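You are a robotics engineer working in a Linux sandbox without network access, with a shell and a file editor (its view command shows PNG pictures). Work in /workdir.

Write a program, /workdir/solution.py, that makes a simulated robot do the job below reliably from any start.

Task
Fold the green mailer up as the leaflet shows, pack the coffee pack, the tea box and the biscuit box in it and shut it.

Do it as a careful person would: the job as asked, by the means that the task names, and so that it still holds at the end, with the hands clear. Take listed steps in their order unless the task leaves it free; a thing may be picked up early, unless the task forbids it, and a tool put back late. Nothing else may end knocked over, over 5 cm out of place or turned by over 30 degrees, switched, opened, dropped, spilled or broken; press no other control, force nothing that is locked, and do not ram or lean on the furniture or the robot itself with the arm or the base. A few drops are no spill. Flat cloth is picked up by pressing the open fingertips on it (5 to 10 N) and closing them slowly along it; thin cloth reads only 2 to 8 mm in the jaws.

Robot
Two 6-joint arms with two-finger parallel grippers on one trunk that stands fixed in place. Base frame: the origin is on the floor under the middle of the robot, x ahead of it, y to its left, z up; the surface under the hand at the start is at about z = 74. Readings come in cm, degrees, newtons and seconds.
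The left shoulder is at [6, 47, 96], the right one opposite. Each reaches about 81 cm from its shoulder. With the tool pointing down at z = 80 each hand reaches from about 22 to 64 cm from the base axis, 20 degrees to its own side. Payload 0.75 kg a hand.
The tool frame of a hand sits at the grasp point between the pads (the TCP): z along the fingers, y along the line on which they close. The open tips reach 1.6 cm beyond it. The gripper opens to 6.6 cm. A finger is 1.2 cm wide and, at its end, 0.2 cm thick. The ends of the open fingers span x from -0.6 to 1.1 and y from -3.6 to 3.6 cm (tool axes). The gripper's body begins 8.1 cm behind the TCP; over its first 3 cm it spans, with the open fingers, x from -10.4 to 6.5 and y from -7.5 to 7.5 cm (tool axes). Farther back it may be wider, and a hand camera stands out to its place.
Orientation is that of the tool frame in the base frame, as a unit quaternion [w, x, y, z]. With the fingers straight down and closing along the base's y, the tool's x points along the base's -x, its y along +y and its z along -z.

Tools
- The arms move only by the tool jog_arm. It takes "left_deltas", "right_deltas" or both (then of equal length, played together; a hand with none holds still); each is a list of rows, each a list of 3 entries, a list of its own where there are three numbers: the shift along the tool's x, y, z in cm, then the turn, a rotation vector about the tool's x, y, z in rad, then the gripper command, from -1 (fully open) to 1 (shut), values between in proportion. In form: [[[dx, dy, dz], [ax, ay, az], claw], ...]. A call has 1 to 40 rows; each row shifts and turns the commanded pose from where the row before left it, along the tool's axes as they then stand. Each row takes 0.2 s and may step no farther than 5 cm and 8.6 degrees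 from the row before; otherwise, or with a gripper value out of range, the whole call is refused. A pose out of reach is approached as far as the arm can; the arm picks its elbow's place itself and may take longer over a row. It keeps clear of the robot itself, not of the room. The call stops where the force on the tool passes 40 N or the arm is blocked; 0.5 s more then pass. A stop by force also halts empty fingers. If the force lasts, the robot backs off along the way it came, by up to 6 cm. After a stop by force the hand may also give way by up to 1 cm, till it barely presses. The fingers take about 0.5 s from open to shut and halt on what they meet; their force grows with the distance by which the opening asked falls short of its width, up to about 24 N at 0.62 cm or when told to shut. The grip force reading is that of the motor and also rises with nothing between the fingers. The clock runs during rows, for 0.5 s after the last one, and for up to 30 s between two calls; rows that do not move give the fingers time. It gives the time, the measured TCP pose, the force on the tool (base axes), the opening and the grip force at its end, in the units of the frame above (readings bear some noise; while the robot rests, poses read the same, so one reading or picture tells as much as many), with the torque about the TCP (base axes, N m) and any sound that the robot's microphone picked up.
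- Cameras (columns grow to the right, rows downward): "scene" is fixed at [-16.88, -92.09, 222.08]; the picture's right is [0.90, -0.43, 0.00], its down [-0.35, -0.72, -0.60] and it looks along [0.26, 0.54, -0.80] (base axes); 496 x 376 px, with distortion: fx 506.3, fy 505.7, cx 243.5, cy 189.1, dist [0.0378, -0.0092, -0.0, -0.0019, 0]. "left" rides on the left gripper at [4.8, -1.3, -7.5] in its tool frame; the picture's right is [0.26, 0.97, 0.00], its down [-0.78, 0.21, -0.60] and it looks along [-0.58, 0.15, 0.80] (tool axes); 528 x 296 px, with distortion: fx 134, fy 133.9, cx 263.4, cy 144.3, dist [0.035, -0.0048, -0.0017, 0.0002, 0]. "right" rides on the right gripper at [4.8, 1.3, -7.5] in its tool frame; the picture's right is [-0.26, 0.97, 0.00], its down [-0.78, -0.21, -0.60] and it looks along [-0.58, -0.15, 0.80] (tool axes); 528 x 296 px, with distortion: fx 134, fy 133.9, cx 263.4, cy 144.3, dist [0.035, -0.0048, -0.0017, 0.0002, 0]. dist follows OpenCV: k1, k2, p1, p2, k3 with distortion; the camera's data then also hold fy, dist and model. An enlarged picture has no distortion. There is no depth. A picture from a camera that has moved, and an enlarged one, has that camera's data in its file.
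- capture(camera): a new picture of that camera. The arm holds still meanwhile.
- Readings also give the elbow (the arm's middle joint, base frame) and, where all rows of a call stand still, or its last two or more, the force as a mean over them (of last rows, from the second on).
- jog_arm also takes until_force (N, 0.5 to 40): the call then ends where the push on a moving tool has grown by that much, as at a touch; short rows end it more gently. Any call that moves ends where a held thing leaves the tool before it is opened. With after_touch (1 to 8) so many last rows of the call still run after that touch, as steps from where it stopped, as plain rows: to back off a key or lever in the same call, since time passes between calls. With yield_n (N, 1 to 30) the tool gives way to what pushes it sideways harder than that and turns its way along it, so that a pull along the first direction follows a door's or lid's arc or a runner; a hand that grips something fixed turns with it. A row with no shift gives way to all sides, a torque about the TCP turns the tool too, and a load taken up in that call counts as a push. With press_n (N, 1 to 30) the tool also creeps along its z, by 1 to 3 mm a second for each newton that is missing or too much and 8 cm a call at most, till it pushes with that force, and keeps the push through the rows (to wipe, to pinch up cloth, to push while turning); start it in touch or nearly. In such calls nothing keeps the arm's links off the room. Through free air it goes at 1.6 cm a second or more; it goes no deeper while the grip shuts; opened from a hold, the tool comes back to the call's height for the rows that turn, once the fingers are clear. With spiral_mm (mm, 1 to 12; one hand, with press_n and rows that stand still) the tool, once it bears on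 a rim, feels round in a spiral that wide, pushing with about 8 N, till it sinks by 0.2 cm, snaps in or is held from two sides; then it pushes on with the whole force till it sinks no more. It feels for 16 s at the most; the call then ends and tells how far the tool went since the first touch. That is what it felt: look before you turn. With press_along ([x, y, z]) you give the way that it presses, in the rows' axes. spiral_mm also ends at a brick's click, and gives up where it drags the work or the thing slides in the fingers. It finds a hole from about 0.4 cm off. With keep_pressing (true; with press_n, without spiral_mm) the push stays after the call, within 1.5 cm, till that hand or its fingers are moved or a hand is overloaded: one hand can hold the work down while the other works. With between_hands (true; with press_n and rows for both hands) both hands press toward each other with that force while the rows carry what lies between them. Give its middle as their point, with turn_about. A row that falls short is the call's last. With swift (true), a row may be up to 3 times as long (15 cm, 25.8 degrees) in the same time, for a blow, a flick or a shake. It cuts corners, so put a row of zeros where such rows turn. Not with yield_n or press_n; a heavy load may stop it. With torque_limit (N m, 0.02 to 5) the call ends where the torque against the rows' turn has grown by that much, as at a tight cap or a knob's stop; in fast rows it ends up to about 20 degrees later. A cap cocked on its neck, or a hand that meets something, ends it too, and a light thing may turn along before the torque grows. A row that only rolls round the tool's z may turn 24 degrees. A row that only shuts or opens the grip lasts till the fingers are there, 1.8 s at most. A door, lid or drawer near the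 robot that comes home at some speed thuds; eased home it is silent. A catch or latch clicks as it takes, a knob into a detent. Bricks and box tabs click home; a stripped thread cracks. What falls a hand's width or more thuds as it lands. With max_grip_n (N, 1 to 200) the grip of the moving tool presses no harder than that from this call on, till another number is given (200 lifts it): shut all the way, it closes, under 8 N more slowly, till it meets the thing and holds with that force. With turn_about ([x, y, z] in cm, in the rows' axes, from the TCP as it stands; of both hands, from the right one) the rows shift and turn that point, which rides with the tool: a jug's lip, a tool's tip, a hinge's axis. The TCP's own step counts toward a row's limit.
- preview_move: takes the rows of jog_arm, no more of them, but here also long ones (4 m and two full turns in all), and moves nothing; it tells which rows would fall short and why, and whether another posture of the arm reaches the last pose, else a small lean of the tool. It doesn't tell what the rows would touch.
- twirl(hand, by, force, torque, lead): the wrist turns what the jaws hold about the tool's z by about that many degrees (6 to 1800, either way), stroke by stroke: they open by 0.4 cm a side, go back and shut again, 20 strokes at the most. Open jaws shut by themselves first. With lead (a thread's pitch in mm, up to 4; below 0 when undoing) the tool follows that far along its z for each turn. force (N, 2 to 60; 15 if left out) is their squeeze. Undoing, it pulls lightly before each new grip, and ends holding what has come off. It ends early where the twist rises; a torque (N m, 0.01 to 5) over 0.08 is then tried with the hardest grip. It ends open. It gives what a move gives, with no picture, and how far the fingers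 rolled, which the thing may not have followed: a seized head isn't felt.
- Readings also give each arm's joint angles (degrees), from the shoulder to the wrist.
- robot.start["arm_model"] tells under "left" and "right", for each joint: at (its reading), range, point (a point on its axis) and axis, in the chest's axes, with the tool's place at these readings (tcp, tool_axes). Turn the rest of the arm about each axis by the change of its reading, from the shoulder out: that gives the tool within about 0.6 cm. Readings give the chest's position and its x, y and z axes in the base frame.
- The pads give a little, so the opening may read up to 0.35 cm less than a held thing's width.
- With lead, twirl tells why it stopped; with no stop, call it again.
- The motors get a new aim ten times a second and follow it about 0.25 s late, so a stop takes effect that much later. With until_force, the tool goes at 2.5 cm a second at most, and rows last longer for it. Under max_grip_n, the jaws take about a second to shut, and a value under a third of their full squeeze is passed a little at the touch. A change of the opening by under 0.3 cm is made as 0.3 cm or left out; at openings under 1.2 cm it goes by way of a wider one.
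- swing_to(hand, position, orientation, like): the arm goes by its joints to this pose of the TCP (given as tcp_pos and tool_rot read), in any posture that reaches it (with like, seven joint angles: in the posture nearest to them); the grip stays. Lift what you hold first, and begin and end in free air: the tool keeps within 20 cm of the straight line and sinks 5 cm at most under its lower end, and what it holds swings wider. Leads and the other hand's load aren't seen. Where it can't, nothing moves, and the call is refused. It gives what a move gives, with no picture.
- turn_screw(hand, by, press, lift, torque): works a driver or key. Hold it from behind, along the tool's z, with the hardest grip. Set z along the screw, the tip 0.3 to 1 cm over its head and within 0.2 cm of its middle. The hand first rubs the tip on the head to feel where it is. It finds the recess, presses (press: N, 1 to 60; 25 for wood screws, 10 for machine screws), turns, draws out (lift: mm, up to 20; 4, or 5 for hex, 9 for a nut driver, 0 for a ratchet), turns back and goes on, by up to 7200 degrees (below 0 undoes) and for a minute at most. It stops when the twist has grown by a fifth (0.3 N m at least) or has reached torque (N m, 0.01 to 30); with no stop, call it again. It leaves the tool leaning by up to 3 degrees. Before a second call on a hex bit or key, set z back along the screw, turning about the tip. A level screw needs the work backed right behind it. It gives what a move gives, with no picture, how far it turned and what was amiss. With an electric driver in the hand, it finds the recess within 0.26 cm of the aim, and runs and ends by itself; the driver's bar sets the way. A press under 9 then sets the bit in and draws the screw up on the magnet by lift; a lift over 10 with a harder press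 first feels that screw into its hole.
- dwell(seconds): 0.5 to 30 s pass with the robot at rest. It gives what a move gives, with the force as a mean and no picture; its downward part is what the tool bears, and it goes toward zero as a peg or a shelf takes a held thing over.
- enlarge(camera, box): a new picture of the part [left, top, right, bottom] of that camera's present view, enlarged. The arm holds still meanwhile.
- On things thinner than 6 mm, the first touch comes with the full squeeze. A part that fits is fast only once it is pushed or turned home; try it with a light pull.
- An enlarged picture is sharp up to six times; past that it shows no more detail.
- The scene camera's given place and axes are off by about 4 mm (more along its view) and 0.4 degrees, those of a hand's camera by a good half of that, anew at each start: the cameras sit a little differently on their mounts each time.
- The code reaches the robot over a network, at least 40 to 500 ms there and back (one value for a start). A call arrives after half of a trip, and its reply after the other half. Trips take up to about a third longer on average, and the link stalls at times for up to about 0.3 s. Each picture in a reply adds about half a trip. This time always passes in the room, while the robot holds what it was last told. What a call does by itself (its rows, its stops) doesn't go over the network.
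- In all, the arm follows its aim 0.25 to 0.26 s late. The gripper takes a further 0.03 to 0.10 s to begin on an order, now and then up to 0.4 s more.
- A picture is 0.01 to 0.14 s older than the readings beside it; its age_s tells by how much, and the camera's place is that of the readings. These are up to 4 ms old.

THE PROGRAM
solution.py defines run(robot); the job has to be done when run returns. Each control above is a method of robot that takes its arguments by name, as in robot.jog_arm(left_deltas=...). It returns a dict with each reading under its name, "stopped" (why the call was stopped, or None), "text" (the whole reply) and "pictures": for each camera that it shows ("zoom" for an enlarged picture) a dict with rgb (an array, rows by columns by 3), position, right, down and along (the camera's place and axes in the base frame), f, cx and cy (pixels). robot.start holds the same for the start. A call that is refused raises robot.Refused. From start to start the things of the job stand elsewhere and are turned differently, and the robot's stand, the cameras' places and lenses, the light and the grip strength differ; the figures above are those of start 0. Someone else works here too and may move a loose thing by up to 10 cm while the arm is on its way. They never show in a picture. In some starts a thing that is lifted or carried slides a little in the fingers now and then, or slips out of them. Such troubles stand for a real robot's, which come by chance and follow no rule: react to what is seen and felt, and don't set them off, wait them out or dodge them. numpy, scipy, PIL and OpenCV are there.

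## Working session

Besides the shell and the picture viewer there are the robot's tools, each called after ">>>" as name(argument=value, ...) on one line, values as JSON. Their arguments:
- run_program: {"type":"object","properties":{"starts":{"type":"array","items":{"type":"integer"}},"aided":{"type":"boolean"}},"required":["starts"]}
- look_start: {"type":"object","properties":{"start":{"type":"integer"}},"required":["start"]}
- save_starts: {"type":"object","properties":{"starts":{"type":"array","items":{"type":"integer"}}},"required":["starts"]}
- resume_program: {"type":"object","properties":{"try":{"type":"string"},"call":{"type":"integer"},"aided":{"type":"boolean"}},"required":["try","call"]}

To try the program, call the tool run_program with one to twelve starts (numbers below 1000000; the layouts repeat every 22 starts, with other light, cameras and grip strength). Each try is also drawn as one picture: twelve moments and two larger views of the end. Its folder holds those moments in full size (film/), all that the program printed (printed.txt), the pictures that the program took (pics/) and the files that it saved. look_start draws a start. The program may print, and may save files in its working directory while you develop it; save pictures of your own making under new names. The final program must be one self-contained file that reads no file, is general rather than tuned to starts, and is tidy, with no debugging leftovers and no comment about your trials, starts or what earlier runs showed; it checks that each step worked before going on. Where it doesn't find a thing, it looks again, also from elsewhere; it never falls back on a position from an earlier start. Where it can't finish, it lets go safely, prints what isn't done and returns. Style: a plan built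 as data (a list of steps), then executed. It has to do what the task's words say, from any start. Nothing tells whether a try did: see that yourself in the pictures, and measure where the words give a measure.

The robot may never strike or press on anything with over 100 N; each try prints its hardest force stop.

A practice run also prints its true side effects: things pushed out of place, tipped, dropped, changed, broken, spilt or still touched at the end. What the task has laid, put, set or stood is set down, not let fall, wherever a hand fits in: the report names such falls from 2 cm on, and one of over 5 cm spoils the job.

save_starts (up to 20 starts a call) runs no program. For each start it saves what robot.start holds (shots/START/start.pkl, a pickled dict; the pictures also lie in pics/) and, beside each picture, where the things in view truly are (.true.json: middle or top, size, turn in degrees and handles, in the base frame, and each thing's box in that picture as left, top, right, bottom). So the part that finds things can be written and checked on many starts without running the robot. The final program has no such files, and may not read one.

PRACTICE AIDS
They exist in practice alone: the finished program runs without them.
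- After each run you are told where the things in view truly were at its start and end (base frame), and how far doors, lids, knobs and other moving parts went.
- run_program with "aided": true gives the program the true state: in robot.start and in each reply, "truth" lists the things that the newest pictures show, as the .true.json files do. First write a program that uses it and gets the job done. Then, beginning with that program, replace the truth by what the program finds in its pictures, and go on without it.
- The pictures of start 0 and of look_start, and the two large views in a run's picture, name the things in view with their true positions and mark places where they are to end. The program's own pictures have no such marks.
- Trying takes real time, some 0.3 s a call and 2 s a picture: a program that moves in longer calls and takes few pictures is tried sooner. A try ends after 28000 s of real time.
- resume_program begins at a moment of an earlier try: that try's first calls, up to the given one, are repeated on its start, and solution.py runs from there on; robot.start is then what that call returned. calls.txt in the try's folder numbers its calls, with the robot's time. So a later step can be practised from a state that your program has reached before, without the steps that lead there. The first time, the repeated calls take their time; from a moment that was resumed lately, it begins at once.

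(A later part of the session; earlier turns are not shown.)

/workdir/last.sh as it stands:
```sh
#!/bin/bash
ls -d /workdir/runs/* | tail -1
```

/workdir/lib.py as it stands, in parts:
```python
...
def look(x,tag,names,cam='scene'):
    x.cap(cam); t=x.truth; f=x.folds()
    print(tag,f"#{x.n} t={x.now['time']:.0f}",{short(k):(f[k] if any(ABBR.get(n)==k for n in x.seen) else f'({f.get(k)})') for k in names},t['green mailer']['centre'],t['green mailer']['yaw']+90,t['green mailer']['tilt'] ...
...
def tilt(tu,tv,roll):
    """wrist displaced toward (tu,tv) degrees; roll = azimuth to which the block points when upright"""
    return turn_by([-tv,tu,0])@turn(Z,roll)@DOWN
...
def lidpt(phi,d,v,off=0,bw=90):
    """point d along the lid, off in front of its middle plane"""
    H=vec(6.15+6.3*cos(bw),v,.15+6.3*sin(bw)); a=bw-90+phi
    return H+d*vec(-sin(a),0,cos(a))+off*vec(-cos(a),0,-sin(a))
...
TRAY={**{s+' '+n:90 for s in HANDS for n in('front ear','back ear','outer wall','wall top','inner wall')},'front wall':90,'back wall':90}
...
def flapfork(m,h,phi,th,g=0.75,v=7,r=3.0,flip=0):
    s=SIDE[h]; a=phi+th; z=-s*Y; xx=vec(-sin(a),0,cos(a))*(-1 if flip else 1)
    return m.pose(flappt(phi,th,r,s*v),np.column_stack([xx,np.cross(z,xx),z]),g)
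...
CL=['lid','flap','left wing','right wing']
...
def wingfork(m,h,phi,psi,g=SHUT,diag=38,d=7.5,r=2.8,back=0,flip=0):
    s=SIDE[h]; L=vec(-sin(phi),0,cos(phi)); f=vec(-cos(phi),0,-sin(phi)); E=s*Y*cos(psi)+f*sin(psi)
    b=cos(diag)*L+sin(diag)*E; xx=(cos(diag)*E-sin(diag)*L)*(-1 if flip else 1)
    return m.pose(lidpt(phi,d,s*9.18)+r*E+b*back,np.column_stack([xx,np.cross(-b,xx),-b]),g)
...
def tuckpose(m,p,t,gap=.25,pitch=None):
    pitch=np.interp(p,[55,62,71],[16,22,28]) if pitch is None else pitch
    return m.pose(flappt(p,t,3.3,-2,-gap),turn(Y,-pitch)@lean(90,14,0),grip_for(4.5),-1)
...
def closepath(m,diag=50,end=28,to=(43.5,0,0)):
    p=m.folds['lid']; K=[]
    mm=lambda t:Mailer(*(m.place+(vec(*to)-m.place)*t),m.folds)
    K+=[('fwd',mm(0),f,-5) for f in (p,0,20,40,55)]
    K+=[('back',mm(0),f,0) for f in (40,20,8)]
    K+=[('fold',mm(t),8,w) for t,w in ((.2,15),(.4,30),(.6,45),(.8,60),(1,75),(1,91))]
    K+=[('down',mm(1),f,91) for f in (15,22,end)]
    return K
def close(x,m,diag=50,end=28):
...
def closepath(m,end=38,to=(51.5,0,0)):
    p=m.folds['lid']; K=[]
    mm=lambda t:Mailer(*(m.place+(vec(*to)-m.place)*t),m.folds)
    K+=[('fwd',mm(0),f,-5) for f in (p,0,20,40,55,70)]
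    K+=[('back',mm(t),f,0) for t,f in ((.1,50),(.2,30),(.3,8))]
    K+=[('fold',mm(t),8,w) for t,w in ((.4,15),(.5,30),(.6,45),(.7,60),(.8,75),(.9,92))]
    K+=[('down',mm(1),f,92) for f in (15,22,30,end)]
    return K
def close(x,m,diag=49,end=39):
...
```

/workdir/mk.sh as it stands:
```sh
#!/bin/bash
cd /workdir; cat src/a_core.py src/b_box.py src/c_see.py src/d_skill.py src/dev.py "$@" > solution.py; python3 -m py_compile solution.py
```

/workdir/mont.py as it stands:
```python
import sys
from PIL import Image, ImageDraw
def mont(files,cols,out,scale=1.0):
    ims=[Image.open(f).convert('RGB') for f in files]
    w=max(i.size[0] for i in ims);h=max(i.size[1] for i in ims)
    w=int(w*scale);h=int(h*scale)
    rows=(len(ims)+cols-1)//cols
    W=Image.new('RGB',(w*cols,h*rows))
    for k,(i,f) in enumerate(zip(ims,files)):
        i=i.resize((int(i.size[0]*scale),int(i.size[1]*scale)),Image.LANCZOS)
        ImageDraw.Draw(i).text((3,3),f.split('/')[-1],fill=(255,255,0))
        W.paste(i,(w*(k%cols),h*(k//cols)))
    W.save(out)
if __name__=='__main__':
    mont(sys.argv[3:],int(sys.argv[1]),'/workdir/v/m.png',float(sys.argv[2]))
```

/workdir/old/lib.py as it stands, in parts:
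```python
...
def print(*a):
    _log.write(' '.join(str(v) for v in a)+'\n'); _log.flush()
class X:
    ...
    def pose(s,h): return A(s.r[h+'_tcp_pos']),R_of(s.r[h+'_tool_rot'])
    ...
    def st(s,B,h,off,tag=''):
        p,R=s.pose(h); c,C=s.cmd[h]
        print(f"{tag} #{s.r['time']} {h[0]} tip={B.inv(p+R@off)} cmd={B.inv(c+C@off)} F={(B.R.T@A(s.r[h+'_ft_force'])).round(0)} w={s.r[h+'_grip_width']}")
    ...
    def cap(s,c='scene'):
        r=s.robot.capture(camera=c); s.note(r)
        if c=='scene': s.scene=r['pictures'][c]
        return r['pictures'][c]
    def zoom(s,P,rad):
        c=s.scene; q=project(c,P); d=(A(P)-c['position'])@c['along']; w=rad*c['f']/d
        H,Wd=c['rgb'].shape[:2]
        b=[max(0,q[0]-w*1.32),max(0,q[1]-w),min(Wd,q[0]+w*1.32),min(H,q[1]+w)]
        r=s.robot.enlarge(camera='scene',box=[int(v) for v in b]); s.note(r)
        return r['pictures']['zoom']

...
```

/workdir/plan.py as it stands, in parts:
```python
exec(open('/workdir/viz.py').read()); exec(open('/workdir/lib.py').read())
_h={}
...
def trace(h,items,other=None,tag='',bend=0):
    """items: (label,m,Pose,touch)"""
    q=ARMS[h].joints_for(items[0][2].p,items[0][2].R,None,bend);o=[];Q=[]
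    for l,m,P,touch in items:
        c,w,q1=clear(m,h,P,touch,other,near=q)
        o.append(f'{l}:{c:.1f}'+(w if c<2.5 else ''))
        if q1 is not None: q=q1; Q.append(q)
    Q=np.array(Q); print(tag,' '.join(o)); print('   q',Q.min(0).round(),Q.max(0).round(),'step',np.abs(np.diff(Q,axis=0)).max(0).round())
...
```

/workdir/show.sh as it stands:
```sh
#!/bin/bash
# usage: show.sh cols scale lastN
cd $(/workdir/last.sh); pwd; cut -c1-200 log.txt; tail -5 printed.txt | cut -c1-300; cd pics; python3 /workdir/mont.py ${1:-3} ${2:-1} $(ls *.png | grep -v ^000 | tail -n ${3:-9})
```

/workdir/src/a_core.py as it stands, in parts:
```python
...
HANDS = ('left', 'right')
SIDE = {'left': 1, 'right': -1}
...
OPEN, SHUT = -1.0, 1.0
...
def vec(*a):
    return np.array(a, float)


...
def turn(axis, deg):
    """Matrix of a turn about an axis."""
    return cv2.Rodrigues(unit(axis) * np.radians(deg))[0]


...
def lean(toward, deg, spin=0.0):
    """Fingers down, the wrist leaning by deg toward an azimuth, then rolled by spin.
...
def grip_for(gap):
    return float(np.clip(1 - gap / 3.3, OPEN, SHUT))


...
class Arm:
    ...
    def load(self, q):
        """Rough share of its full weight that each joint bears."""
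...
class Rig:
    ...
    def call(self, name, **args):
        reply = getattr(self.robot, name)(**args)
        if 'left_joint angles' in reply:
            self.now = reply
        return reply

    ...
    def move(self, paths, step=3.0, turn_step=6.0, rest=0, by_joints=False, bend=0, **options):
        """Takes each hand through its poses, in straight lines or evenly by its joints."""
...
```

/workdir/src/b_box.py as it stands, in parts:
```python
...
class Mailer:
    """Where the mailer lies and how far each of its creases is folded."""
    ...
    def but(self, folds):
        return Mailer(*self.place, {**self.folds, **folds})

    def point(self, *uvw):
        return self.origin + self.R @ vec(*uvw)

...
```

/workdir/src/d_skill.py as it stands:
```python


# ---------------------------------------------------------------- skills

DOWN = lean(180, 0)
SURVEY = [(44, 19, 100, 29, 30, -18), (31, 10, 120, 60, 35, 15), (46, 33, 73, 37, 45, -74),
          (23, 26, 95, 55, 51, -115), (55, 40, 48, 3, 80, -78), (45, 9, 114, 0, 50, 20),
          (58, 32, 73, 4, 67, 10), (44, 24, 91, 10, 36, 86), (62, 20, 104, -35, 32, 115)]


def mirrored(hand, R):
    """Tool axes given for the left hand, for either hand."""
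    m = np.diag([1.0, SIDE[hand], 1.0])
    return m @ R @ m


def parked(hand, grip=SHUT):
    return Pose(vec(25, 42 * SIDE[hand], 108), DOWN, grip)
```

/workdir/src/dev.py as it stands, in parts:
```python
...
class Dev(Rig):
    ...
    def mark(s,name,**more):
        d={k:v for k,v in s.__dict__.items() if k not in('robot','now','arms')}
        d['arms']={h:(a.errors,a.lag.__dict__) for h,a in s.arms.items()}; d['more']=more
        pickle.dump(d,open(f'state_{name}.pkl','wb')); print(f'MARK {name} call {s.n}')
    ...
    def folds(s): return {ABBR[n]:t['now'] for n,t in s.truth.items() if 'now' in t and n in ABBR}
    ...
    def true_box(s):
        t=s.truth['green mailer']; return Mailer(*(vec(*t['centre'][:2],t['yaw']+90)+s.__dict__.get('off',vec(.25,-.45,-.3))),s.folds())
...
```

```bash
cd /workdir; cat >> lib.py <<'EOF'
def squeeze(x,m,to,F=8):
    P=lambda mm,h,v,w=2.5,F=0:mm.pose((0,SIDE[h]*v,w),lean(90*SIDE[h],48,0),OPEN,0,(0,-SIDE[h]*F,0))
    x.move({h:P(m,h,16,8) for h in HANDS},by_joints=True)
    x.move({h:[P(m,h,13),P(m,h,10.7),P(m,h,10.7,F=F)] for h in HANDS},step=1.5,rest=1)
    for h in HANDS: x.st(m,h)
    ms=[Mailer(*(m.place+(vec(*to)-m.place)*t),m.folds) for t in np.linspace(0,1,5)[1:]]; m=ms[-1]
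    x.move({h:[P(mm,h,10.7,F=F) for mm in ms] for h in HANDS},step=1.2,turn_step=3,rest=1)
    for h in HANDS: x.st(m,h)
    x.move({h:[P(m,h,10.7),P(m,h,14),P(m,h,17,12)] for h in HANDS},step=2); look(x,'moved',CL)
    return m
def tuck(x,m):
    p,t=m.folds['lid'],m.folds['flap']; h,o='left','right'
    P=lambda *a:tuckpose(m,*a)
    B=lambda u,w=4.2:m.pose((u,-1.5,w),turn(Y,20)@lean(-90,20,90),grip_for(5))
    Q=lambda p,gap=.25,F=0:m.pose(lidpt(p,10,0,-gap),tilt(-10,12,180),push=(0,0,-F))
    x.move({h:P(p,t,7),o:B(10,16)},by_joints=True); x.move({o:[B(8.5),B(7.0)]},step=1.5); look(x,'stop',CL,o)
    x.move({h:[P(p,t),P(p+4,75),P(max(p+8,50),100),P(max(p+9,56),110)]},step=1,rest=1); look(x,'flap',CL,h); x.zoom(m.point(0,0,8),16)
    x.move({h:[P(61,111),P(66,111),P(71,108)]},step=.7,rest=1); look(x,'tucked',CL,h); x.zoom(m.point(0,0,8),16)
    t=P(71,108,1); x.move({h:[t,t._replace(p=t.p+t.R[:,2]*-8)]}); look(x,'off',CL,h)
    x.move({o:[B(8.5),B(10,16)]}); x.move({o:parked(o),h:Q(65,4)},by_joints=True)
    x.move({h:[Q(70),Q(80),Q(85),Q(90),Q(90,F=5)]},step=.7,rest=2); look(x,'shut',CL); x.st(m,h)
    x.call('dwell',seconds=15); look(x,'held',CL)
    x.move({h:[Q(90),Q(90,8)]},step=1,rest=1); look(x,'let go',CL)
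    x.call('dwell',seconds=15); look(x,'later',CL)
EOF
cat > e.py <<'EOF'
def main(x):
    m=Mailer(*x.load('/workdir/runs/053_start5/state_wings.pkl')['m']); m=m.but(x.folds())
    m=squeeze(x,m,(37,-3,-8)); print(m.place,x.true_box().place); x.mark('near',m=m.place)
    tuck(x,m.but(x.folds()))
    x.move({h:parked(h) for h in HANDS},by_joints=True); x.zoom(m.point(0,0,8),16); look(x,'closed',CL)
EOF
./mk.sh lib.py e.py
```

```text
(no output)
```

>>> resume_program(try="053_start5", call=392, aided=true)

```text
start 5: the program ran to its end; ended at 972 s after 29 calls; force stops 0; side effects: none; picture: runs/054_start5/film.png
truly, at the start (base frame, cm): green mailer middle [28.8, 5.4, 74.1], turned -80.0 degrees; coffee pack middle [33.4, 35.1, 75.6], turned -163.0 degrees; green mailer inside top [29.2, 5.5, 74.3], turned -80.0 degrees; tea box middle [45.6, 30.5, 75.5], turned -164.0 degrees; biscuit box middle [27.5, -37.1, 75.3], turned -123.0 degrees; green mailer right outer wall middle [31.1, -7.9, 74.1], turned to 0.0 degrees (shut 90.0, open 0.0); green mailer right back ear middle [40.0, -5.6, 74.1], turned to 0.0 degrees (shut 90.0, open 0.0); green mailer right wall top middle [31.7, -11.3, 74.1], turned to 0.0 degrees (shut 90.0, open 0.0); green mailer right inner wall middle [32.3, -14.7, 74.1], turned to 0.0 degrees (shut 90.0, open 0.0); green mailer right front ear middle [22.0, -8.7, 74.1], turned to -0.0 degrees (shut 90.0, open 0.0); green mailer back wall middle [38.0, 7.0, 74.1], turned to -0.0 degrees (shut 90.0, open 0.0); green mailer right lid wing middle [49.1, -2.8, 74.1], turned to 0.0 degrees (shut 90.0, open 0.0); green mailer front wall middle [19.7, 3.9, 74.1], turned to 0.0 degrees (shut 90.0, open 0.0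); green mailer left back ear middle [35.7, 19.5, 74.1], turned to 0.0 degrees (shut 90.0, open 0.0); green mailer lid middle [47.0, 8.5, 74.1], turned to -0.0 degrees (shut 90.0, open 0.0); green mailer left inner wall middle [25.4, 25.5, 74.1], turned to 0.0 degrees (shut 90.0, open 0.0)
truly, at the end (base frame, cm): green mailer middle [56.2, -0.8, 74.1], turned -88.0 degrees; coffee pack middle [54.6, -0.4, 75.9], turned 92.0 degrees; green mailer inside top [56.6, -0.8, 74.3], turned -88.0 degrees; tea box middle [54.4, 6.0, 75.8], turned 92.0 degrees; biscuit box middle [56.3, -6.7, 75.6], turned -88.0 degrees
truly, parts that move: green mailer right outer wall turns from 90 (shut) to 0 (open) degrees: 0 at the start, 0 to 89.6 on the way, 89.6 at the end; green mailer right back ear turns from 90 (shut) to 0 (open) degrees: 0 at the start, 0 to 0 on the way, 0 at the end; green mailer right wall top turns from 90 (shut) to 0 (open) degrees: 0 at the start, 0 to 96 on the way, 94.8 at the end; green mailer right inner wall turns from 90 (shut) to 0 (open) degrees: 0 at the start, 0 to 89.4 on the way, 84.5 at the end; green mailer right front ear turns from 90 (shut) to 0 (open) degrees: -0 at the start, -0 to 89.5 on the way, 89.5 at the end; green mailer back wall turns from 90 (shut) to 0 (open) degrees: -0 at the start, -0 to 90.8 on the way, 90.8 at the end; green mailer right lid wing turns from 90 (shut) to 0 (open) degrees: 0 at the start, -8.2 to 89.3 on the way, 88.5 at the end; green mailer front wall turns from 90 (shut) to 0 (open) degrees: 0 at the start, 0 to 89.5 on the way, 89.5 at the end
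```

```bash
cd /workdir; ./show.sh 4 .75 14 | sed "s/'//g"
```

```text
/workdir/runs/054_start5
 #394 l tip=[ 0.04 10.74  2.29] goal=[ 0.  10.7  2.5] F=[-6. 10.  2.] w=6.57
 #394 r tip=[  0.13 -10.72   2.44] goal=[ -0.  -10.7   2.5] F=[ -8. -11.   4.] w=6.61
 #395 l tip=[-0.45  9.85  2.59] goal=[ 0.  10.7  2.5] F=[ 6. -3. -5.] w=6.57
 #395 r tip=[-0.01 -9.98  2.95] goal=[ -0.  -10.7   2.5] F=[ 5.  2. -5.] w=6.61
moved #397 t=904 {LID: 36.4, FLAP: 53.8, LW: 86.1, RW: 86.1} [51.2, -2.7, 74.1] -1.0 0
[37. -3. -8.] [51.45 -3.15 -1.3 ]
MARK near call 397
stop #400 t=912 {LID: 68.2, FLAP: 68.0, LW: 88.5, RW: 88.5} [54.8, -0.9, 74.1] 0.0 0
flap #402 t=916 {LID: 68.0, FLAP: 67.6, LW: 88.5, RW: (88.5)} [54.8, -0.9, 74.1] 0.0 0
tucked #405 t=918 {LID: 67.8, FLAP: 67.5, LW: 88.5, RW: (88.5)} [54.8, -0.9, 74.1] 0.0 0
off #408 t=920 {LID: 67.7, FLAP: 67.4, LW: 88.5, RW: (88.5)} [54.8, -0.9, 74.1] 0.0 0
shut #412 t=930 {LID: 50.0, FLAP: 54.3, LW: 88.0, RW: (88.5)} [56.2, -0.8, 74.1] 2.0 0
 #412 l tip=[-3.95  0.53  5.69] goal=[-3.85  0.    6.7 ] F=[ 2. -2.  2.] w=0.0
held #414 t=946 {LID: 50.0, FLAP: 54.3, LW: 88.0, RW: (88.5)} [56.2, -0.8, 74.1] 2.0 0
let go #416 t=949 {LID: 50.0, FLAP: 54.3, LW: 88.0, RW: (88.5)} [56.2, -0.8, 74.1] 2.0 0
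later #418 t=964 {LID: 50.0, FLAP: 54.3, LW: 88.0, RW: (88.5)} [56.2, -0.8, 74.1] 2.0 0
closed #421 t=972 {LID: (50.0), FLAP: (54.3), LW: (88.0), RW: (88.5)} [56.2, -0.8, 74.1] 2.0 0
```

View /workdir/v/m.png

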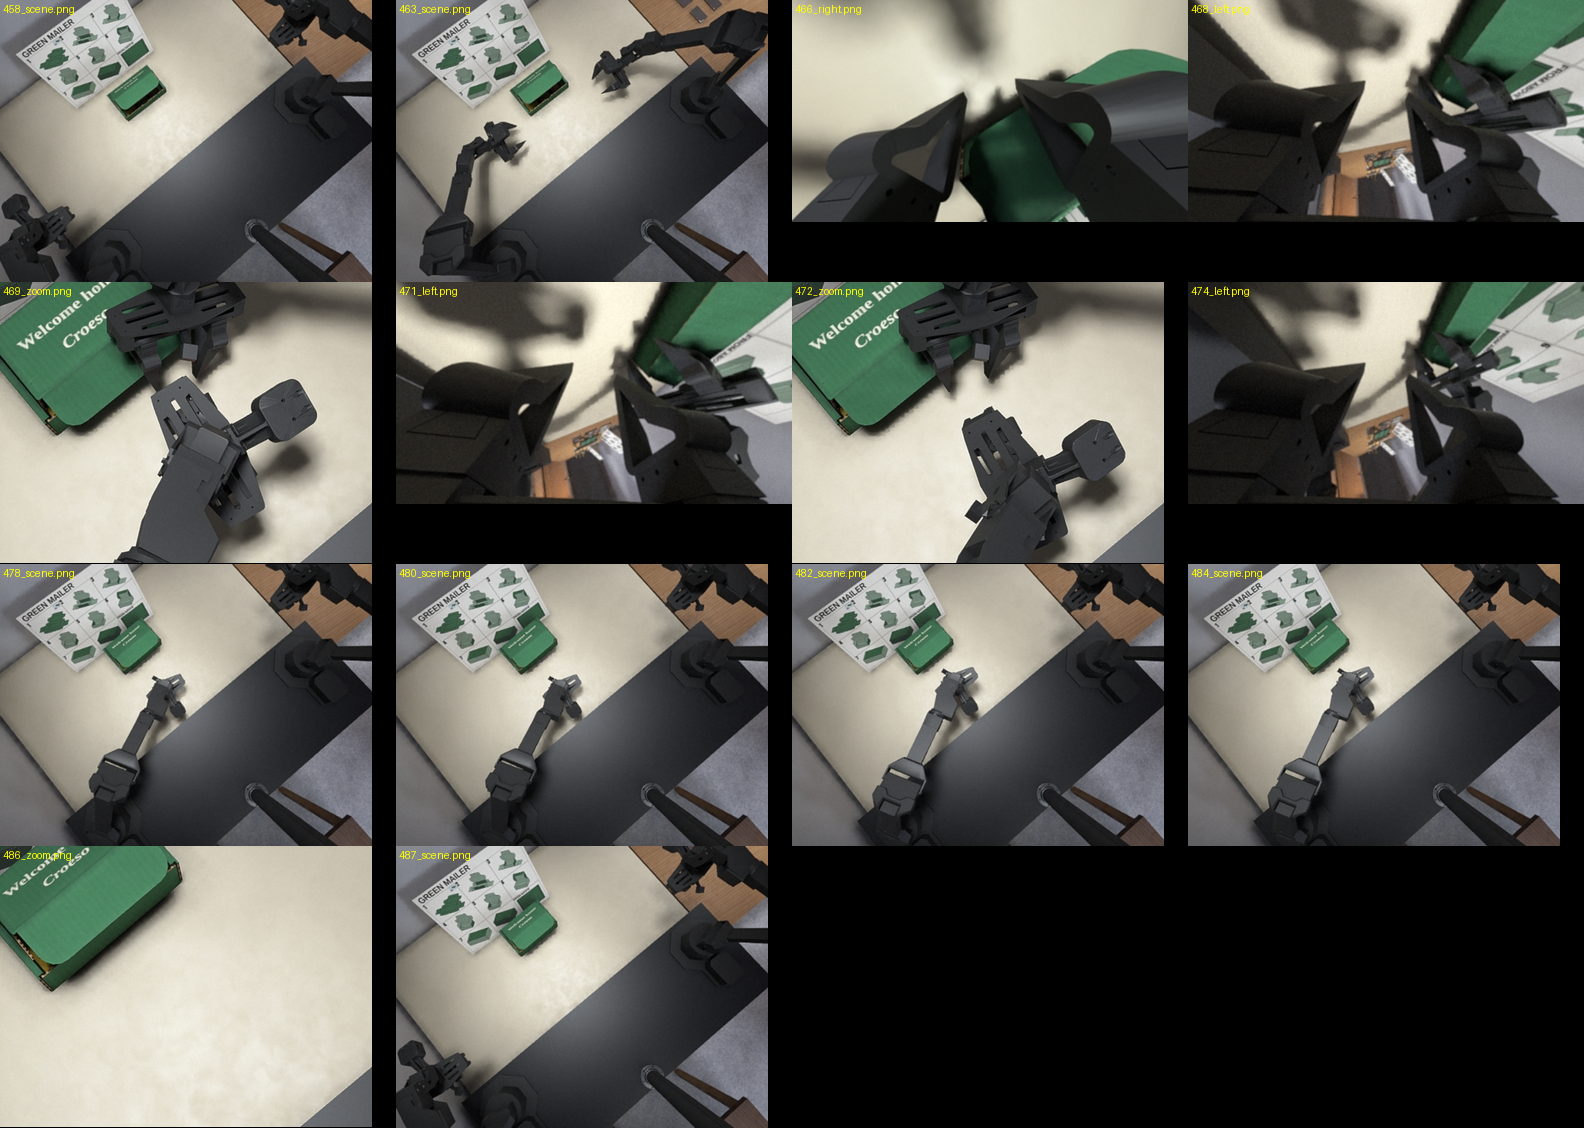

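```bash
cd /workdir; cat >> lib.py <<'EOF'
def flappath(m,to=(37,-3,-8),top=90,low=46):
    p=m.folds['lid']; mm=lambda t:Mailer(*(m.place+(vec(*to)-m.place)*t),m.folds)
    return [(mm(t),p+(low-p)*t,m.folds['flap']+(top-m.folds['flap'])*t) for t in np.linspace(0,1,7)]
def flapgrip(x,m,top=90,low=46):
    K=flappath(m,top=top,low=low); G=lambda k,h,g=SHUT,v=7.6,F=0:flapfork(k[0],h,k[1],k[2],g,v=v,r=2.6,flip=1)._replace(push=-F*Z)
    x.move({h:G(K[0],h,grip_for(4),18) for h in HANDS},by_joints=True)
    x.move({h:[G(K[0],h,grip_for(4),11),G(K[0],h,grip_for(4))] for h in HANDS},step=2,rest=1)
    x.move({h:G(K[0],h,grip_for(1.3)) for h in HANDS},rest=3)
    x.move({h:G(K[0],h) for h in HANDS},rest=4,max_grip_n=12); look(x,'grip',CL)
    x.move({h:[G(k,h,F=2) for k in K[1:]] for h in HANDS},step=1.5,turn_step=4,rest=1); look(x,'top',CL)
    m=K[-1][0]; x.zoom(m.point(0,0,8),16); x.call('dwell',seconds=10); k=(m,low,52)
    x.move({h:[G((m,low,70),h),G(k,h)] for h in HANDS})
    x.move({h:G(k,h,grip_for(2.5)) for h in HANDS},rest=5,max_grip_n=200)
    x.move({h:[G(k,h,grip_for(2.5),18)] for h in HANDS},step=2,rest=1); look(x,'free',CL)
    return m
EOF
cat > t1.py <<'EOF'
exec(open('/workdir/plan.py').read())
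m=Mailer(51.5,0,0,{**TRAY,'flap':0,'lid':37,'left wing':87,'right wing':87})
for h in HANDS:
  for bend in (1,-1):
   try:
    it=[('app',m,flapfork(m,h,37,0,grip_for(4),v=18,r=2.6,flip=1),[])]+[(f'{p:.0f}/{t:.0f}',mm.but({'lid':p,'flap':t}),flapfork(mm,h,p,t,SHUT,v=7.6,r=2.6,flip=1),['flap']) for mm,p,t in flappath(m)]
    mm=it[-1][1].but({'flap':52}); it+=[('rel',mm,flapfork(mm,h,46,52,grip_for(2.5),v=v,r=2.6,flip=1),['flap']) for v in (7.6,18)]
    trace(h,it,tag=f'{h}{bend}',bend=bend)
   except Exception as e: print(h,bend,e)
m=Mailer(37,-3,-8,m.folds)
S=[(46,52),(48,75),(52,100),(56,114),(61,117),(66,116),(71,112)]
trace('left',[(f'{p}/{t}',m.but({'lid':p,'flap':t}),tuckpose(m,p,t),['flap']) for p,t in S])
m=Mailer(40.14,.29,0,{**TRAY,'flap':0,'lid':-28})
for diag in (46,49):
    K=closepath(m,39); h='left'
    it=[(f'{n[:2]}{f:.0f}/{w}',mm.but({'lid':f,'left wing':w,'right wing':w}),wingfork(mm,h,f,w,SHUT,diag,d=7.5,r=3.2),[h+' wing']) for n,mm,f,w in K]
    trace(h,it,tag=f'{diag} {h}',bend=-1)
EOF
python3 t1.py
```

```text
left1 app:3.3 37/0:1.2fing+-LID 38/15:1.2fing+-LID 40/30:1.2fing+-LID 42/45:1.2fing+-LID 43/60:1.1fing--LW 44/75:0.6fing--LW 46/90:0.4fing--LW rel:0.7fing--LW rel:2.7
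   q [  10.   36.   91.  -83.  -87. -114.] [ 34.  44. 124. -66. -74.   6.] step [16.  4.  8. 15.  9. 39.]
left-1 app:3.3 37/0:1.2fing+-LID 38/15:1.2fing+-LID 40/30:1.2fing+-LID 42/45:1.2fing+-LID 43/60:1.1fing--LW 44/75:0.6fing--LW 46/90:0.4fing--LW rel:0.7fing--LW rel:2.7
   q [  10.   36.   91.  -83.  -87. -114.] [ 34.  44. 124. -66. -74.   6.] step [16.  4.  8. 15.  9. 39.]
right1 app:3.3 37/0:1.2fing--LID 38/15:1.2fing--LID 40/30:1.2fing--LID 42/45:1.2fing--LID 43/60:1.1fing+-RW 44/75:0.6fing+-RW 46/90:0.4fing+-RW rel:-1.4d405-plate rel:-2.1d405-plate
   q [  10.   32.   91.  -83.  -90. -129.] [ 36.  44. 148. -46. -74.   6.] step [21.  4. 12. 20.  9. 39.]
right-1 app:3.3 37/0:1.2fing--LID 38/15:1.2fing--LID 40/30:1.2fing--LID 42/45:1.2fing--LID 43/60:1.1fing+-RW 44/75:0.6fing+-RW 46/90:0.4fing+-RW rel:-1.4d405-plate rel:-2.1d405-plate
   q [  10.   32.   91.  -83.  -90. -129.] [ 36.  44. 148. -46. -74.   6.] step [21.  4. 12. 20.  9. 39.]
 46/52:2.3fing+-LID 48/75:1.6fing+-LID 52/100:1.2fing+-LID 56/114:1.2fing+-LID 61/117:1.2fing+-LID 66/116:1.1fing+-LID 71/112:1.0fing+-LID
   q [ 63.  34.  71. -28.  35. -33.] [ 68.  39.  83.  -6.  54. -14.] step [2. 2. 4. 8. 5. 7.]
46 left fw-28/-5:3.0 fw0/-5:3.5 fw20/-5:3.5 fw40/-5:3.5 fw55/-5:3.5 fw70/-5:3.5 ba50/0:3.5 ba30/0:3.5 ba8/0:3.5 fo8/15:3.5 fo8/30:2.7 fo8/45:0.7singular fo8/60:2.4singular fo8/75:3.6 fo8/92:3.5 do15/92:3.5 do22/92:3.5 do30/92:3.5 do39/92:1.8fing+-LOW
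   q [  20.   18.   57. -126.  -85.  -78.] [ 59.  52. 136. 110.  -4. 105.] step [ 7. 22. 34. 96. 30. 82.]
49 left fw-28/-5:3.3 fw0/-5:3.6 fw20/-5:3.6 fw40/-5:3.6 fw55/-5:3.6 fw70/-5:3.6 ba50/0:3.6 ba30/0:3.6 ba8/0:3.6 fo8/15:3.6 fo8/30:3.1 fo8/45:1.6singular fo8/60:2.8 fo8/75:3.6 fo8/92:3.6 do15/92:3.6 do22/92:3.6 do30/92:3.6 do39/92:1.4fing+-LOW
   q [  19.   19.   60. -123.  -84.  -75.] [ 59.  52. 136. 105. -10. 102.] step [ 6. 21. 32. 73. 28. 59.]
```

```bash
cd /workdir; sed -i "s/def flappath(m,to=(37,-3,-8)/def flappath(m,to=(40,-6,-3)/" lib.py
python3 - <<'EOF'
import re
s=open('/workdir/lib.py').read()
s=s.replace("P(p+4,75),P(max(p+8,50),100),P(max(p+9,56),110)]},step=1,rest=1); look(x,'flap',CL,h); x.zoom","P(p+2,75),P(max(p+5,52),100),P(max(p+7,56),114)]},step=1,rest=1); look(x,'flap',CL,h); x.zoom")
s=s.replace("x.move({h:[P(61,111),P(66,111),P(71,108)]},step=.7,rest=1); look(x,'tucked',CL,h); x.zoom","x.move({h:[P(61,117),P(66,116),P(71,112)]},step=.7,rest=1); look(x,'tucked',CL,h); x.zoom")
open('/workdir/lib.py','w').write(s)
EOF
cat > e.py <<'EOF'
def main(x):
    m=Mailer(*x.load('/workdir/runs/048_start5/state_packed.pkl')['m']); x.n=345; x.cap(); m=x.true_box(); print(m.place,m.folds['lid'])
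    m=close(x,m); m=m.but(x.folds()); x.mark('wings',m=m.place); assert m.folds['lid']>30
    m=flapgrip(x,m); print(m.place,x.true_box().place); x.move({h:parked(h) for h in HANDS},by_joints=True); x.mark('near',m=m.place); assert x.true_box().place[0]<42
    tuck(x,m.but(x.folds()))
    x.move({h:parked(h) for h in HANDS},by_joints=True); x.zoom(m.point(0,0,8),16); look(x,'closed',CL)
EOF
./mk.sh lib.py e.py
```

```text
(no output)
```

>>> resume_program(try="048_start5", call=345, aided=true)

```text
start 5: the program ran to its end; ended at 878 s after 40 calls; force stops 0; side effects: none; picture: runs/055_start5/film.png
truly, at the start (base frame, cm): green mailer middle [28.8, 5.4, 74.1], turned -80.0 degrees; coffee pack middle [33.4, 35.1, 75.6], turned -163.0 degrees; green mailer inside top [29.2, 5.5, 74.3], turned -80.0 degrees; tea box middle [45.6, 30.5, 75.5], turned -164.0 degrees; biscuit box middle [27.5, -37.1, 75.3], turned -123.0 degrees; green mailer right outer wall middle [31.1, -7.9, 74.1], turned to 0.0 degrees (shut 90.0, open 0.0); green mailer right back ear middle [40.0, -5.6, 74.1], turned to 0.0 degrees (shut 90.0, open 0.0); green mailer right wall top middle [31.7, -11.3, 74.1], turned to 0.0 degrees (shut 90.0, open 0.0); green mailer right inner wall middle [32.3, -14.7, 74.1], turned to 0.0 degrees (shut 90.0, open 0.0); green mailer right front ear middle [22.0, -8.7, 74.1], turned to -0.0 degrees (shut 90.0, open 0.0); green mailer back wall middle [38.0, 7.0, 74.1], turned to -0.0 degrees (shut 90.0, open 0.0); green mailer right lid wing middle [49.1, -2.8, 74.1], turned to 0.0 degrees (shut 90.0, open 0.0); green mailer front wall middle [19.7, 3.9, 74.1], turned to 0.0 degrees (shut 90.0, open 0.0); green mailer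 left back ear middle [35.7, 19.5, 74.1], turned to 0.0 degrees (shut 90.0, open 0.0); green mailer lid middle [47.0, 8.5, 74.1], turned to -0.0 degrees (shut 90.0, open 0.0); green mailer left inner wall middle [25.4, 25.5, 74.1], turned to 0.0 degrees (shut 90.0, open 0.0)
truly, at the end (base frame, cm): green mailer middle [54.5, -6.4, 74.1], turned -93.0 degrees; coffee pack middle [52.9, -5.9, 75.9], turned 87.0 degrees; green mailer inside top [54.9, -6.4, 74.3], turned -93.0 degrees; tea box middle [53.1, 0.3, 75.8], turned 87.0 degrees; biscuit box middle [52.7, -12.1, 75.6], turned -93.0 degrees
truly, parts that move: green mailer right outer wall turns from 90 (shut) to 0 (open) degrees: 0 at the start, 0 to 89.6 on the way, 89.6 at the end; green mailer right back ear turns from 90 (shut) to 0 (open) degrees: 0 at the start, 0 to 0 on the way, 0 at the end; green mailer right wall top turns from 90 (shut) to 0 (open) degrees: 0 at the start, 0 to 96.1 on the way, 94.7 at the end; green mailer right inner wall turns from 90 (shut) to 0 (open) degrees: 0 at the start, 0 to 89.3 on the way, 84.6 at the end; green mailer right front ear turns from 90 (shut) to 0 (open) degrees: -0 at the start, -0 to -0 on the way, -0 at the end; green mailer back wall turns from 90 (shut) to 0 (open) degrees: -0 at the start, -0 to 89.9 on the way, 88.5 at the end; green mailer right lid wing turns from 90 (shut) to 0 (open) degrees: 0 at the start, -8.2 to 91.4 on the way, 52.7 at the end; green mailer front wall turns from 90 (shut) to 0 (open) degrees: 0 at the start, 0 to 89.7 on the way, 89.7 at the end
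```

```bash
cd /workdir; ./show.sh 4 .75 16 | sed "s/'//g"
```

```text
/workdir/runs/055_start5
[40.35 -0.05 -0.3 ] -28.0
grip #352 t=788 {LID: -28.6, FLAP: -0.4, LW: -0.9, RW: 8.7} [39.9, 0.3, 74.1] 1.0 0
fwd #354 t=793 {LID: 68.1, FLAP: -0.4, LW: -8.0, RW: -8.0} [40.1, 0.3, 74.2] 0.0 0
back #357 t=807 {LID: 18.7, FLAP: -0.4, LW: 0.1, RW: 0.5} [42.4, 0.5, 75.2] 0.0 10
fold #360 t=818 {LID: 9.8, FLAP: -0.4, LW: 90.7, RW: 90.2} [50.2, 0.6, 74.2] 0.0 0
down #362 t=821 {LID: 38.2, FLAP: -0.4, LW: 90.2, RW: 90.6} [51.3, 0.6, 74.2] 0.0 0
MARK down call 365
open #367 t=829 {LID: 37.7, FLAP: -0.4, LW: 86.5, RW: 86.4} [51.4, 0.6, 74.1] 0.0 0
out #369 t=831 {LID: 37.7, FLAP: -0.4, LW: 86.5, RW: 86.4} [51.4, 0.6, 74.1] 0.0 0
free #371 t=834 {LID: 37.7, FLAP: -0.4, LW: 86.5, RW: 86.4} [51.4, 0.6, 74.1] 0.0 0
MARK wings call 371
grip #376 t=845 {LID: 37.5, FLAP: -0.6, LW: 86.4, RW: 86.4} [51.4, 0.6, 74.1] 0.0 0
top #378 t=852 {LID: 28.7, FLAP: 46.8, LW: 82.4, RW: 82.4} [51.4, -6.2, 79.4] -3.0 58
free #384 t=870 {LID: (26.4), FLAP: 22.8, LW: 52.4, RW: 52.7} [54.5, -6.4, 74.1] -3.0 0
[40. -6. -3.] [54.75 -6.85 -3.3 ]
MARK near call 385
Traceback (most recent call last):
  File "solution.py", line 696, in run
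    try: main(Dev(robot))
         ~~~~^^^^^^^^^^^^
  File "solution.py", line 1167, in main
    m=flapgrip(x,m); print(m.place,x.true_box().place); x.move({h:parked(h) for h in HANDS},by_joints=True); x.mark(near,m=m.place); assert x.true_box().place[0]<42
                                                                                                                                              ^^^^^^^^^^^^^^^^^^^^^^^^
AssertionError
```

View /workdir/v/m.png

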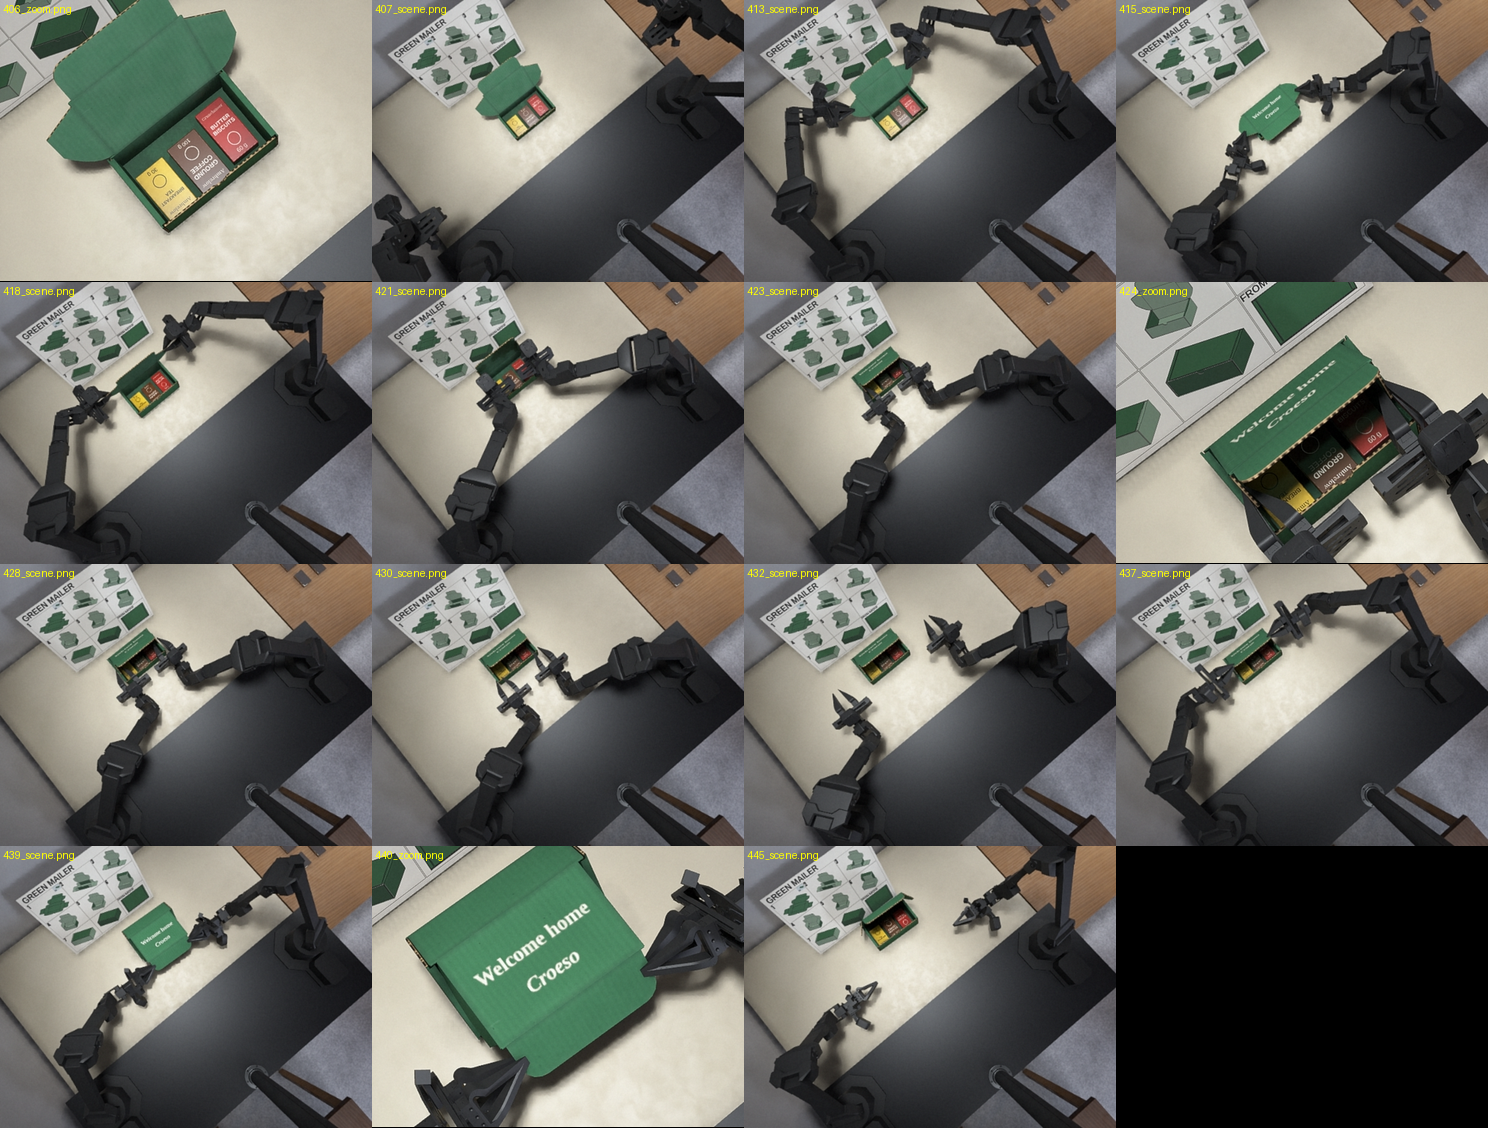

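```bash
cd /workdir; cat >> lib.py <<'EOF'
def hookpose(m,h,u=8.0,v=8.2,w=2.8): return m.pose((u,SIDE[h]*v,w),mirrored(h,lean(97,50,HOOKSPIN)))
HOOKSPIN=90
def hook(x,m,to):
    P=hookpose
    x.move({h:P(m,h,8.8,17,10) for h in HANDS},by_joints=True)
    x.move({h:[P(m,h,8.8,13),P(m,h,8.8),P(m,h)] for h in HANDS},step=1.5,rest=1)
    ms=[Mailer(*(m.place+(vec(*to)-m.place)*t),m.folds) for t in (0,.33,.66,1)]; ms[0]=Mailer(*m.point(-1.5,0,0)[:2],m.place[2]); m=ms[-1]
    x.move({h:[P(mm,h) for mm in ms] for h in HANDS},step=1.0,turn_step=3,rest=1)
    for h in HANDS: x.st(m,h)
    x.move({h:[P(m,h,9),P(m,h,9,14),P(m,h,9,17,12)] for h in HANDS},step=2); look(x,'moved',CL)
    return m
EOF
cat > t1.py <<'EOF'
exec(open('/workdir/plan.py').read())
F={**TRAY,'flap':54,'lid':37,'left wing':87,'right wing':87}
for HOOKSPIN in (90,-90):
  for h in HANDS:
    it=[(str(pl),mm,hookpose(mm,h,8.6),[]) for pl in ((51.5,0,0),(45,-2,-3),(37,-3,-8)) for mm in [Mailer(*pl,F)]]
    try: trace(h,it,tag=f'{HOOKSPIN}{h}'); print(it[0][2].R[:,0])
    except Exception as e: print(e)
EOF
python3 t1.py
```

```text
90left (51.5, 0, 0):-9.0reach (45, -2, -3):-0.1fing+-LOW (37, -3, -8):-0.1fing+-LOW
   q [ 28.  49.  69.  66.  43. 156.] [ 33.  56.  84.  73.  46. 167.] step [ 5.  7. 15.  8.  3. 11.]
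[ 0.99  0.12 -0.  ]
90right (51.5, 0, 0):-9.0reach (45, -2, -3):-0.1fing--ROW (37, -3, -8):-0.1fing--ROW
   q [ 25.  37.  84.  75.  34. 132.] [ 29.  49. 111. 102.  41. 157.] step [ 4. 12. 27. 27.  7. 25.]
[ 0.99 -0.12 -0.  ]
-90left (51.5, 0, 0):-3.0d405-leaflet (45, -2, -3):0.2fing--LOW (37, -3, -8):0.2fing--LOW
   q [ 23.  50.  50.  58.  43. -23.] [33. 65. 83. 73. 52. -2.] step [ 5.  8. 17.  8.  6. 11.]
[-0.99 -0.12 -0.  ]
-90right (51.5, 0, 0):-3.0d405-leaflet (45, -2, -3):0.2fing+-ROW (37, -3, -8):0.2fing+-ROW
   q [ 23.  38.  50.  58.  34. -47.] [ 29.  65. 110. 101.  52.  -2.] step [ 4. 15. 33. 27. 10. 25.]
[-0.99  0.12 -0.  ]
```

```bash
cd /workdir; cat > t1.py <<'EOF'
exec(open('/workdir/plan.py').read())
F={**TRAY,'flap':54,'lid':37,'left wing':87,'right wing':87}
for HOOKSPIN in (45,65):
  for u in (9,10):
    h='left'
    it=[(str(pl),mm,hookpose(mm,h,u,v=8.5),[]) for pl in ((51.5,0,0),(49,0,0),(45,-2,-3),(37,-3,-8)) for mm in [Mailer(*pl,F)]]
    try: trace(h,it,tag=f'{HOOKSPIN} {u}')
    except Exception as e: print(e)
EOF
python3 t1.py; python3 - <<'EOF'
import json,glob
for s in range(0,20,1):
    try: t=json.load(open(glob.glob(f'/workdir/shots/{s}/pics/*scene*.true.json')[0]))
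    except Exception as e: print(s,e); continue
    t=t if isinstance(t,list) else t.get('things',t)
    print(s,[ (a['name'],a.get('centre'),a.get('yaw'),a.get('size')) for a in t if 'mailer' not in a['name'] and 'box' not in a['name'] and 'pack' not in a['name']])
    if s>1: break
EOF
```

```text
45 9 (51.5, 0, 0):0.1fing--LOW (49, 0, 0):0.1fing--LOW (45, -2, -3):0.1fing--LOW (37, -3, -8):0.1fing--LOW
   q [  23.   50.   50.   58.   43. -158.] [  33.   65.   83.   72.   52. -137.] step [ 5.  7. 15.  8.  4. 11.]
45 10 (51.5, 0, 0):-0.4cam-leaflet (49, 0, 0):0.8fing--LOW (45, -2, -3):0.8fing--LOW (37, -3, -8):0.8fing--LOW
   q [  23.   51.   45.   56.   44. -156.] [  32.   67.   80.   71.   54. -135.] step [ 5.  7. 16.  8.  4. 11.]
65 9 (51.5, 0, 0):0.1cam-leaflet (49, 0, 0):0.4fing--LOW (45, -2, -3):0.4fing--LOW (37, -3, -8):-9.0reach
   q [  23.   56.   51.   58.   46. -167.] [  28.   64.   68.   65.   52. -158.] step [ 4.  5. 11.  4.  4.  6.]
65 10 (51.5, 0, 0):-0.8cam-leaflet (49, 0, 0):1.2fing--LOW (45, -2, -3):1.2fing--LOW (37, -3, -8):-9.0reach
   q [  23.   58.   45.   56.   47. -165.] [  27.   67.   64.   63.   54. -155.] step [ 4.  6. 13.  5.  4.  7.]
0 []
1 []
2 []
```

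```bash
cd /workdir; sed -i "s/^HOOKSPIN=90/HOOKSPIN=40/; s/def hookpose(m,h,u=8.0,v=8.2,w=2.8)/def hookpose(m,h,u=8.8,v=8.5,w=2.8)/; s/P(m,h,8.8,17,10)/P(m,h,9.3,17,10)/; s/\[P(m,h,8.8,13),P(m,h,8.8),P(m,h)\]/[P(m,h,9.5,13),P(m,h,9.5),P(m,h)]/; s/\[P(m,h,9),P(m,h,9,14),P(m,h,9,17,12)\]/[P(m,h,10),P(m,h,10,14),P(m,h,10,17,12)]/" lib.py
cat > e.py <<'EOF'
def main(x):
    m=Mailer(*x.load('/workdir/runs/053_start5/state_wings.pkl')['m']); m=m.but(x.folds())
    m=hook(x,m,(37,-3,-5)); print(m.place,x.true_box().place); m=x.true_box(); x.move({h:parked(h) for h in HANDS},by_joints=True); x.mark('near',m=m.place); assert m.place[0]<41
    tuck(x,m)
    x.move({h:parked(h) for h in HANDS},by_joints=True); x.zoom(m.point(0,0,8),16); look(x,'closed',CL)
EOF
./mk.sh lib.py e.py
```

```text
(no output)
```

>>> resume_program(try="053_start5", call=392, aided=true)

```text
start 5: the program ran to its end; ended at 898 s after 2 calls; force stops 0; side effects: none; picture: runs/056_start5/film.png
truly, at the start (base frame, cm): green mailer middle [28.8, 5.4, 74.1], turned -80.0 degrees; coffee pack middle [33.4, 35.1, 75.6], turned -163.0 degrees; green mailer inside top [29.2, 5.5, 74.3], turned -80.0 degrees; tea box middle [45.6, 30.5, 75.5], turned -164.0 degrees; biscuit box middle [27.5, -37.1, 75.3], turned -123.0 degrees; green mailer right outer wall middle [31.1, -7.9, 74.1], turned to 0.0 degrees (shut 90.0, open 0.0); green mailer right back ear middle [40.0, -5.6, 74.1], turned to 0.0 degrees (shut 90.0, open 0.0); green mailer right wall top middle [31.7, -11.3, 74.1], turned to 0.0 degrees (shut 90.0, open 0.0); green mailer right inner wall middle [32.3, -14.7, 74.1], turned to 0.0 degrees (shut 90.0, open 0.0); green mailer right front ear middle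 [22.0, -8.7, 74.1], turned to -0.0 degrees (shut 90.0, open 0.0); green mailer back wall middle [38.0, 7.0, 74.1], turned to -0.0 degrees (shut 90.0, open 0.0); green mailer right lid wing middle [49.1, -2.8, 74.1], turned to 0.0 degrees (shut 90.0, open 0.0); green mailer front wall middle [19.7, 3.9, 74.1], turned to 0.0 degrees (shut 90.0, open 0.0); green mailer left back ear middle [35.7, 19.5, 74.1], turned to 0.0 degrees (shut 90.0, open 0.0); green mailer lid middle [47.0, 8.5, 74.1], turned to -0.0 degrees (shut 90.0, open 0.0); green mailer left inner wall middle [25.4, 25.5, 74.1], turned to 0.0 degrees (shut 90.0, open 0.0)
truly, at the end (base frame, cm): green mailer middle [51.3, 0.7, 74.1], turned -91.0 degrees; coffee pack middle [49.8, 1.2, 75.9], turned 90.0 degrees; green mailer inside top [51.7, 0.7, 74.3], turned -91.0 degrees; tea box middle [49.7, 7.4, 75.8], turned 90.0 degrees; biscuit box middle [51.1, -5.1, 75.6], turned -91.0 degrees; green mailer left inner wall middle [51.4, 10.4, 77.3], turned to 84.7 degrees (shut 90.0, open 0.0); green mailer left outer wall middle [51.5, 11.1, 77.3], turned to 89.6 degrees (shut 90.0, open 0.0); green mailer right inner wall middle [51.1, -8.9, 77.3], turned to 84.5 degrees (shut 90.0, open 0.0); green mailer right outer wall middle [51.1, -9.6, 77.3], turned to 89.6 degrees (shut 90.0, open 0.0); green mailer left wall top middle [51.4, 10.7, 80.4], turned to 94.7 degrees (shut 90.0, open 0.0); green mailer right wall top middle [51.1, -9.3, 80.4], turned to 94.9 degrees (shut 90.0, open 0.0); green mailer back wall middle [57.4, 0.6, 77.3], turned to 89.9 degrees (shut 90.0, open 0.0); green mailer right lid wing middle [51.7, -8.6, 83.9], turned to 86.2 degrees (shut 90.0, open 0.0); green mailer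 left lid wing middle [52.1, 10.1, 83.9], turned to 86.2 degrees (shut 90.0, open 0.0); green mailer lid middle [53.8, 0.7, 85.3], turned to 36.9 degrees (shut 90.0, open 0.0); leaflet middle [73.0, 3.5, 87.3], turned -91.0 degrees
truly, parts that move: green mailer right outer wall turns from 90 (shut) to 0 (open) degrees: 0 at the start, 0 to 89.6 on the way, 89.6 at the end; green mailer right back ear turns from 90 (shut) to 0 (open) degrees: 0 at the start, 0 to 0 on the way, 0 at the end; green mailer right wall top turns from 90 (shut) to 0 (open) degrees: 0 at the start, 0 to 94.9 on the way, 94.9 at the end; green mailer right inner wall turns from 90 (shut) to 0 (open) degrees: 0 at the start, 0 to 84.5 on the way, 84.5 at the end; green mailer right front ear turns from 90 (shut) to 0 (open) degrees: -0 at the start, -0 to -0 on the way, -0 at the end; green mailer back wall turns from 90 (shut) to 0 (open) degrees: -0 at the start, -0 to 89.9 on the way, 89.9 at the end; green mailer right lid wing turns from 90 (shut) to 0 (open) degrees: 0 at the start, 0 to 86.2 on the way, 86.2 at the end; green mailer front wall turns from 90 (shut) to 0 (open) degrees: 0 at the start, 0 to 0 on the way, 0 at the end
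```

```bash
cd /workdir; ./show.sh 4 .75 12 | sed "s/'//g"
```

```text
/workdir/runs/056_start5
 m=hook(x,m,(37,-3,-5)); print(m.place,x.true_box().place); m=x.true_box(); x.move({h:parked(h) for h in HANDS},by_joints=True); x.mark(near,m=m.place); assert m.place[0]<41
  File "solution.py", line 1171, in hook
    x.move({h:[P(mm,h) for mm in ms] for h in HANDS},step=1.0,turn_step=3,rest=1)
    ~~~~~~^^^^^^^^^^^^^^^^^^^^^^^^^^^^^^^^^^^^^^^^^^^^^^^^^^^^^^^^^^^^^^^^^^^^^^^
  File "solution.py", line 263, in move
    poses = [self.arms[h].read_pose(q) for q in leg(12)]
                                                ~~~^^^^
  File "solution.py", line 287, in straight
    qs.append(solve(p0 + (end.p - p0) * t, R0 @ turn_by(spin * t), qs[-1]))
              ~~~~~^^^^^^^^^^^^^^^^^^^^^^^^^^^^^^^^^^^^^^^^^^^^^^^^^^^^^^^
  File "solution.py", line 280, in solve
    raise Trouble(fthe {hand} hand cannot reach {np.round(p)})
<run_path>.Trouble: the right hand cannot reach [ 46. -13.  78.]
```

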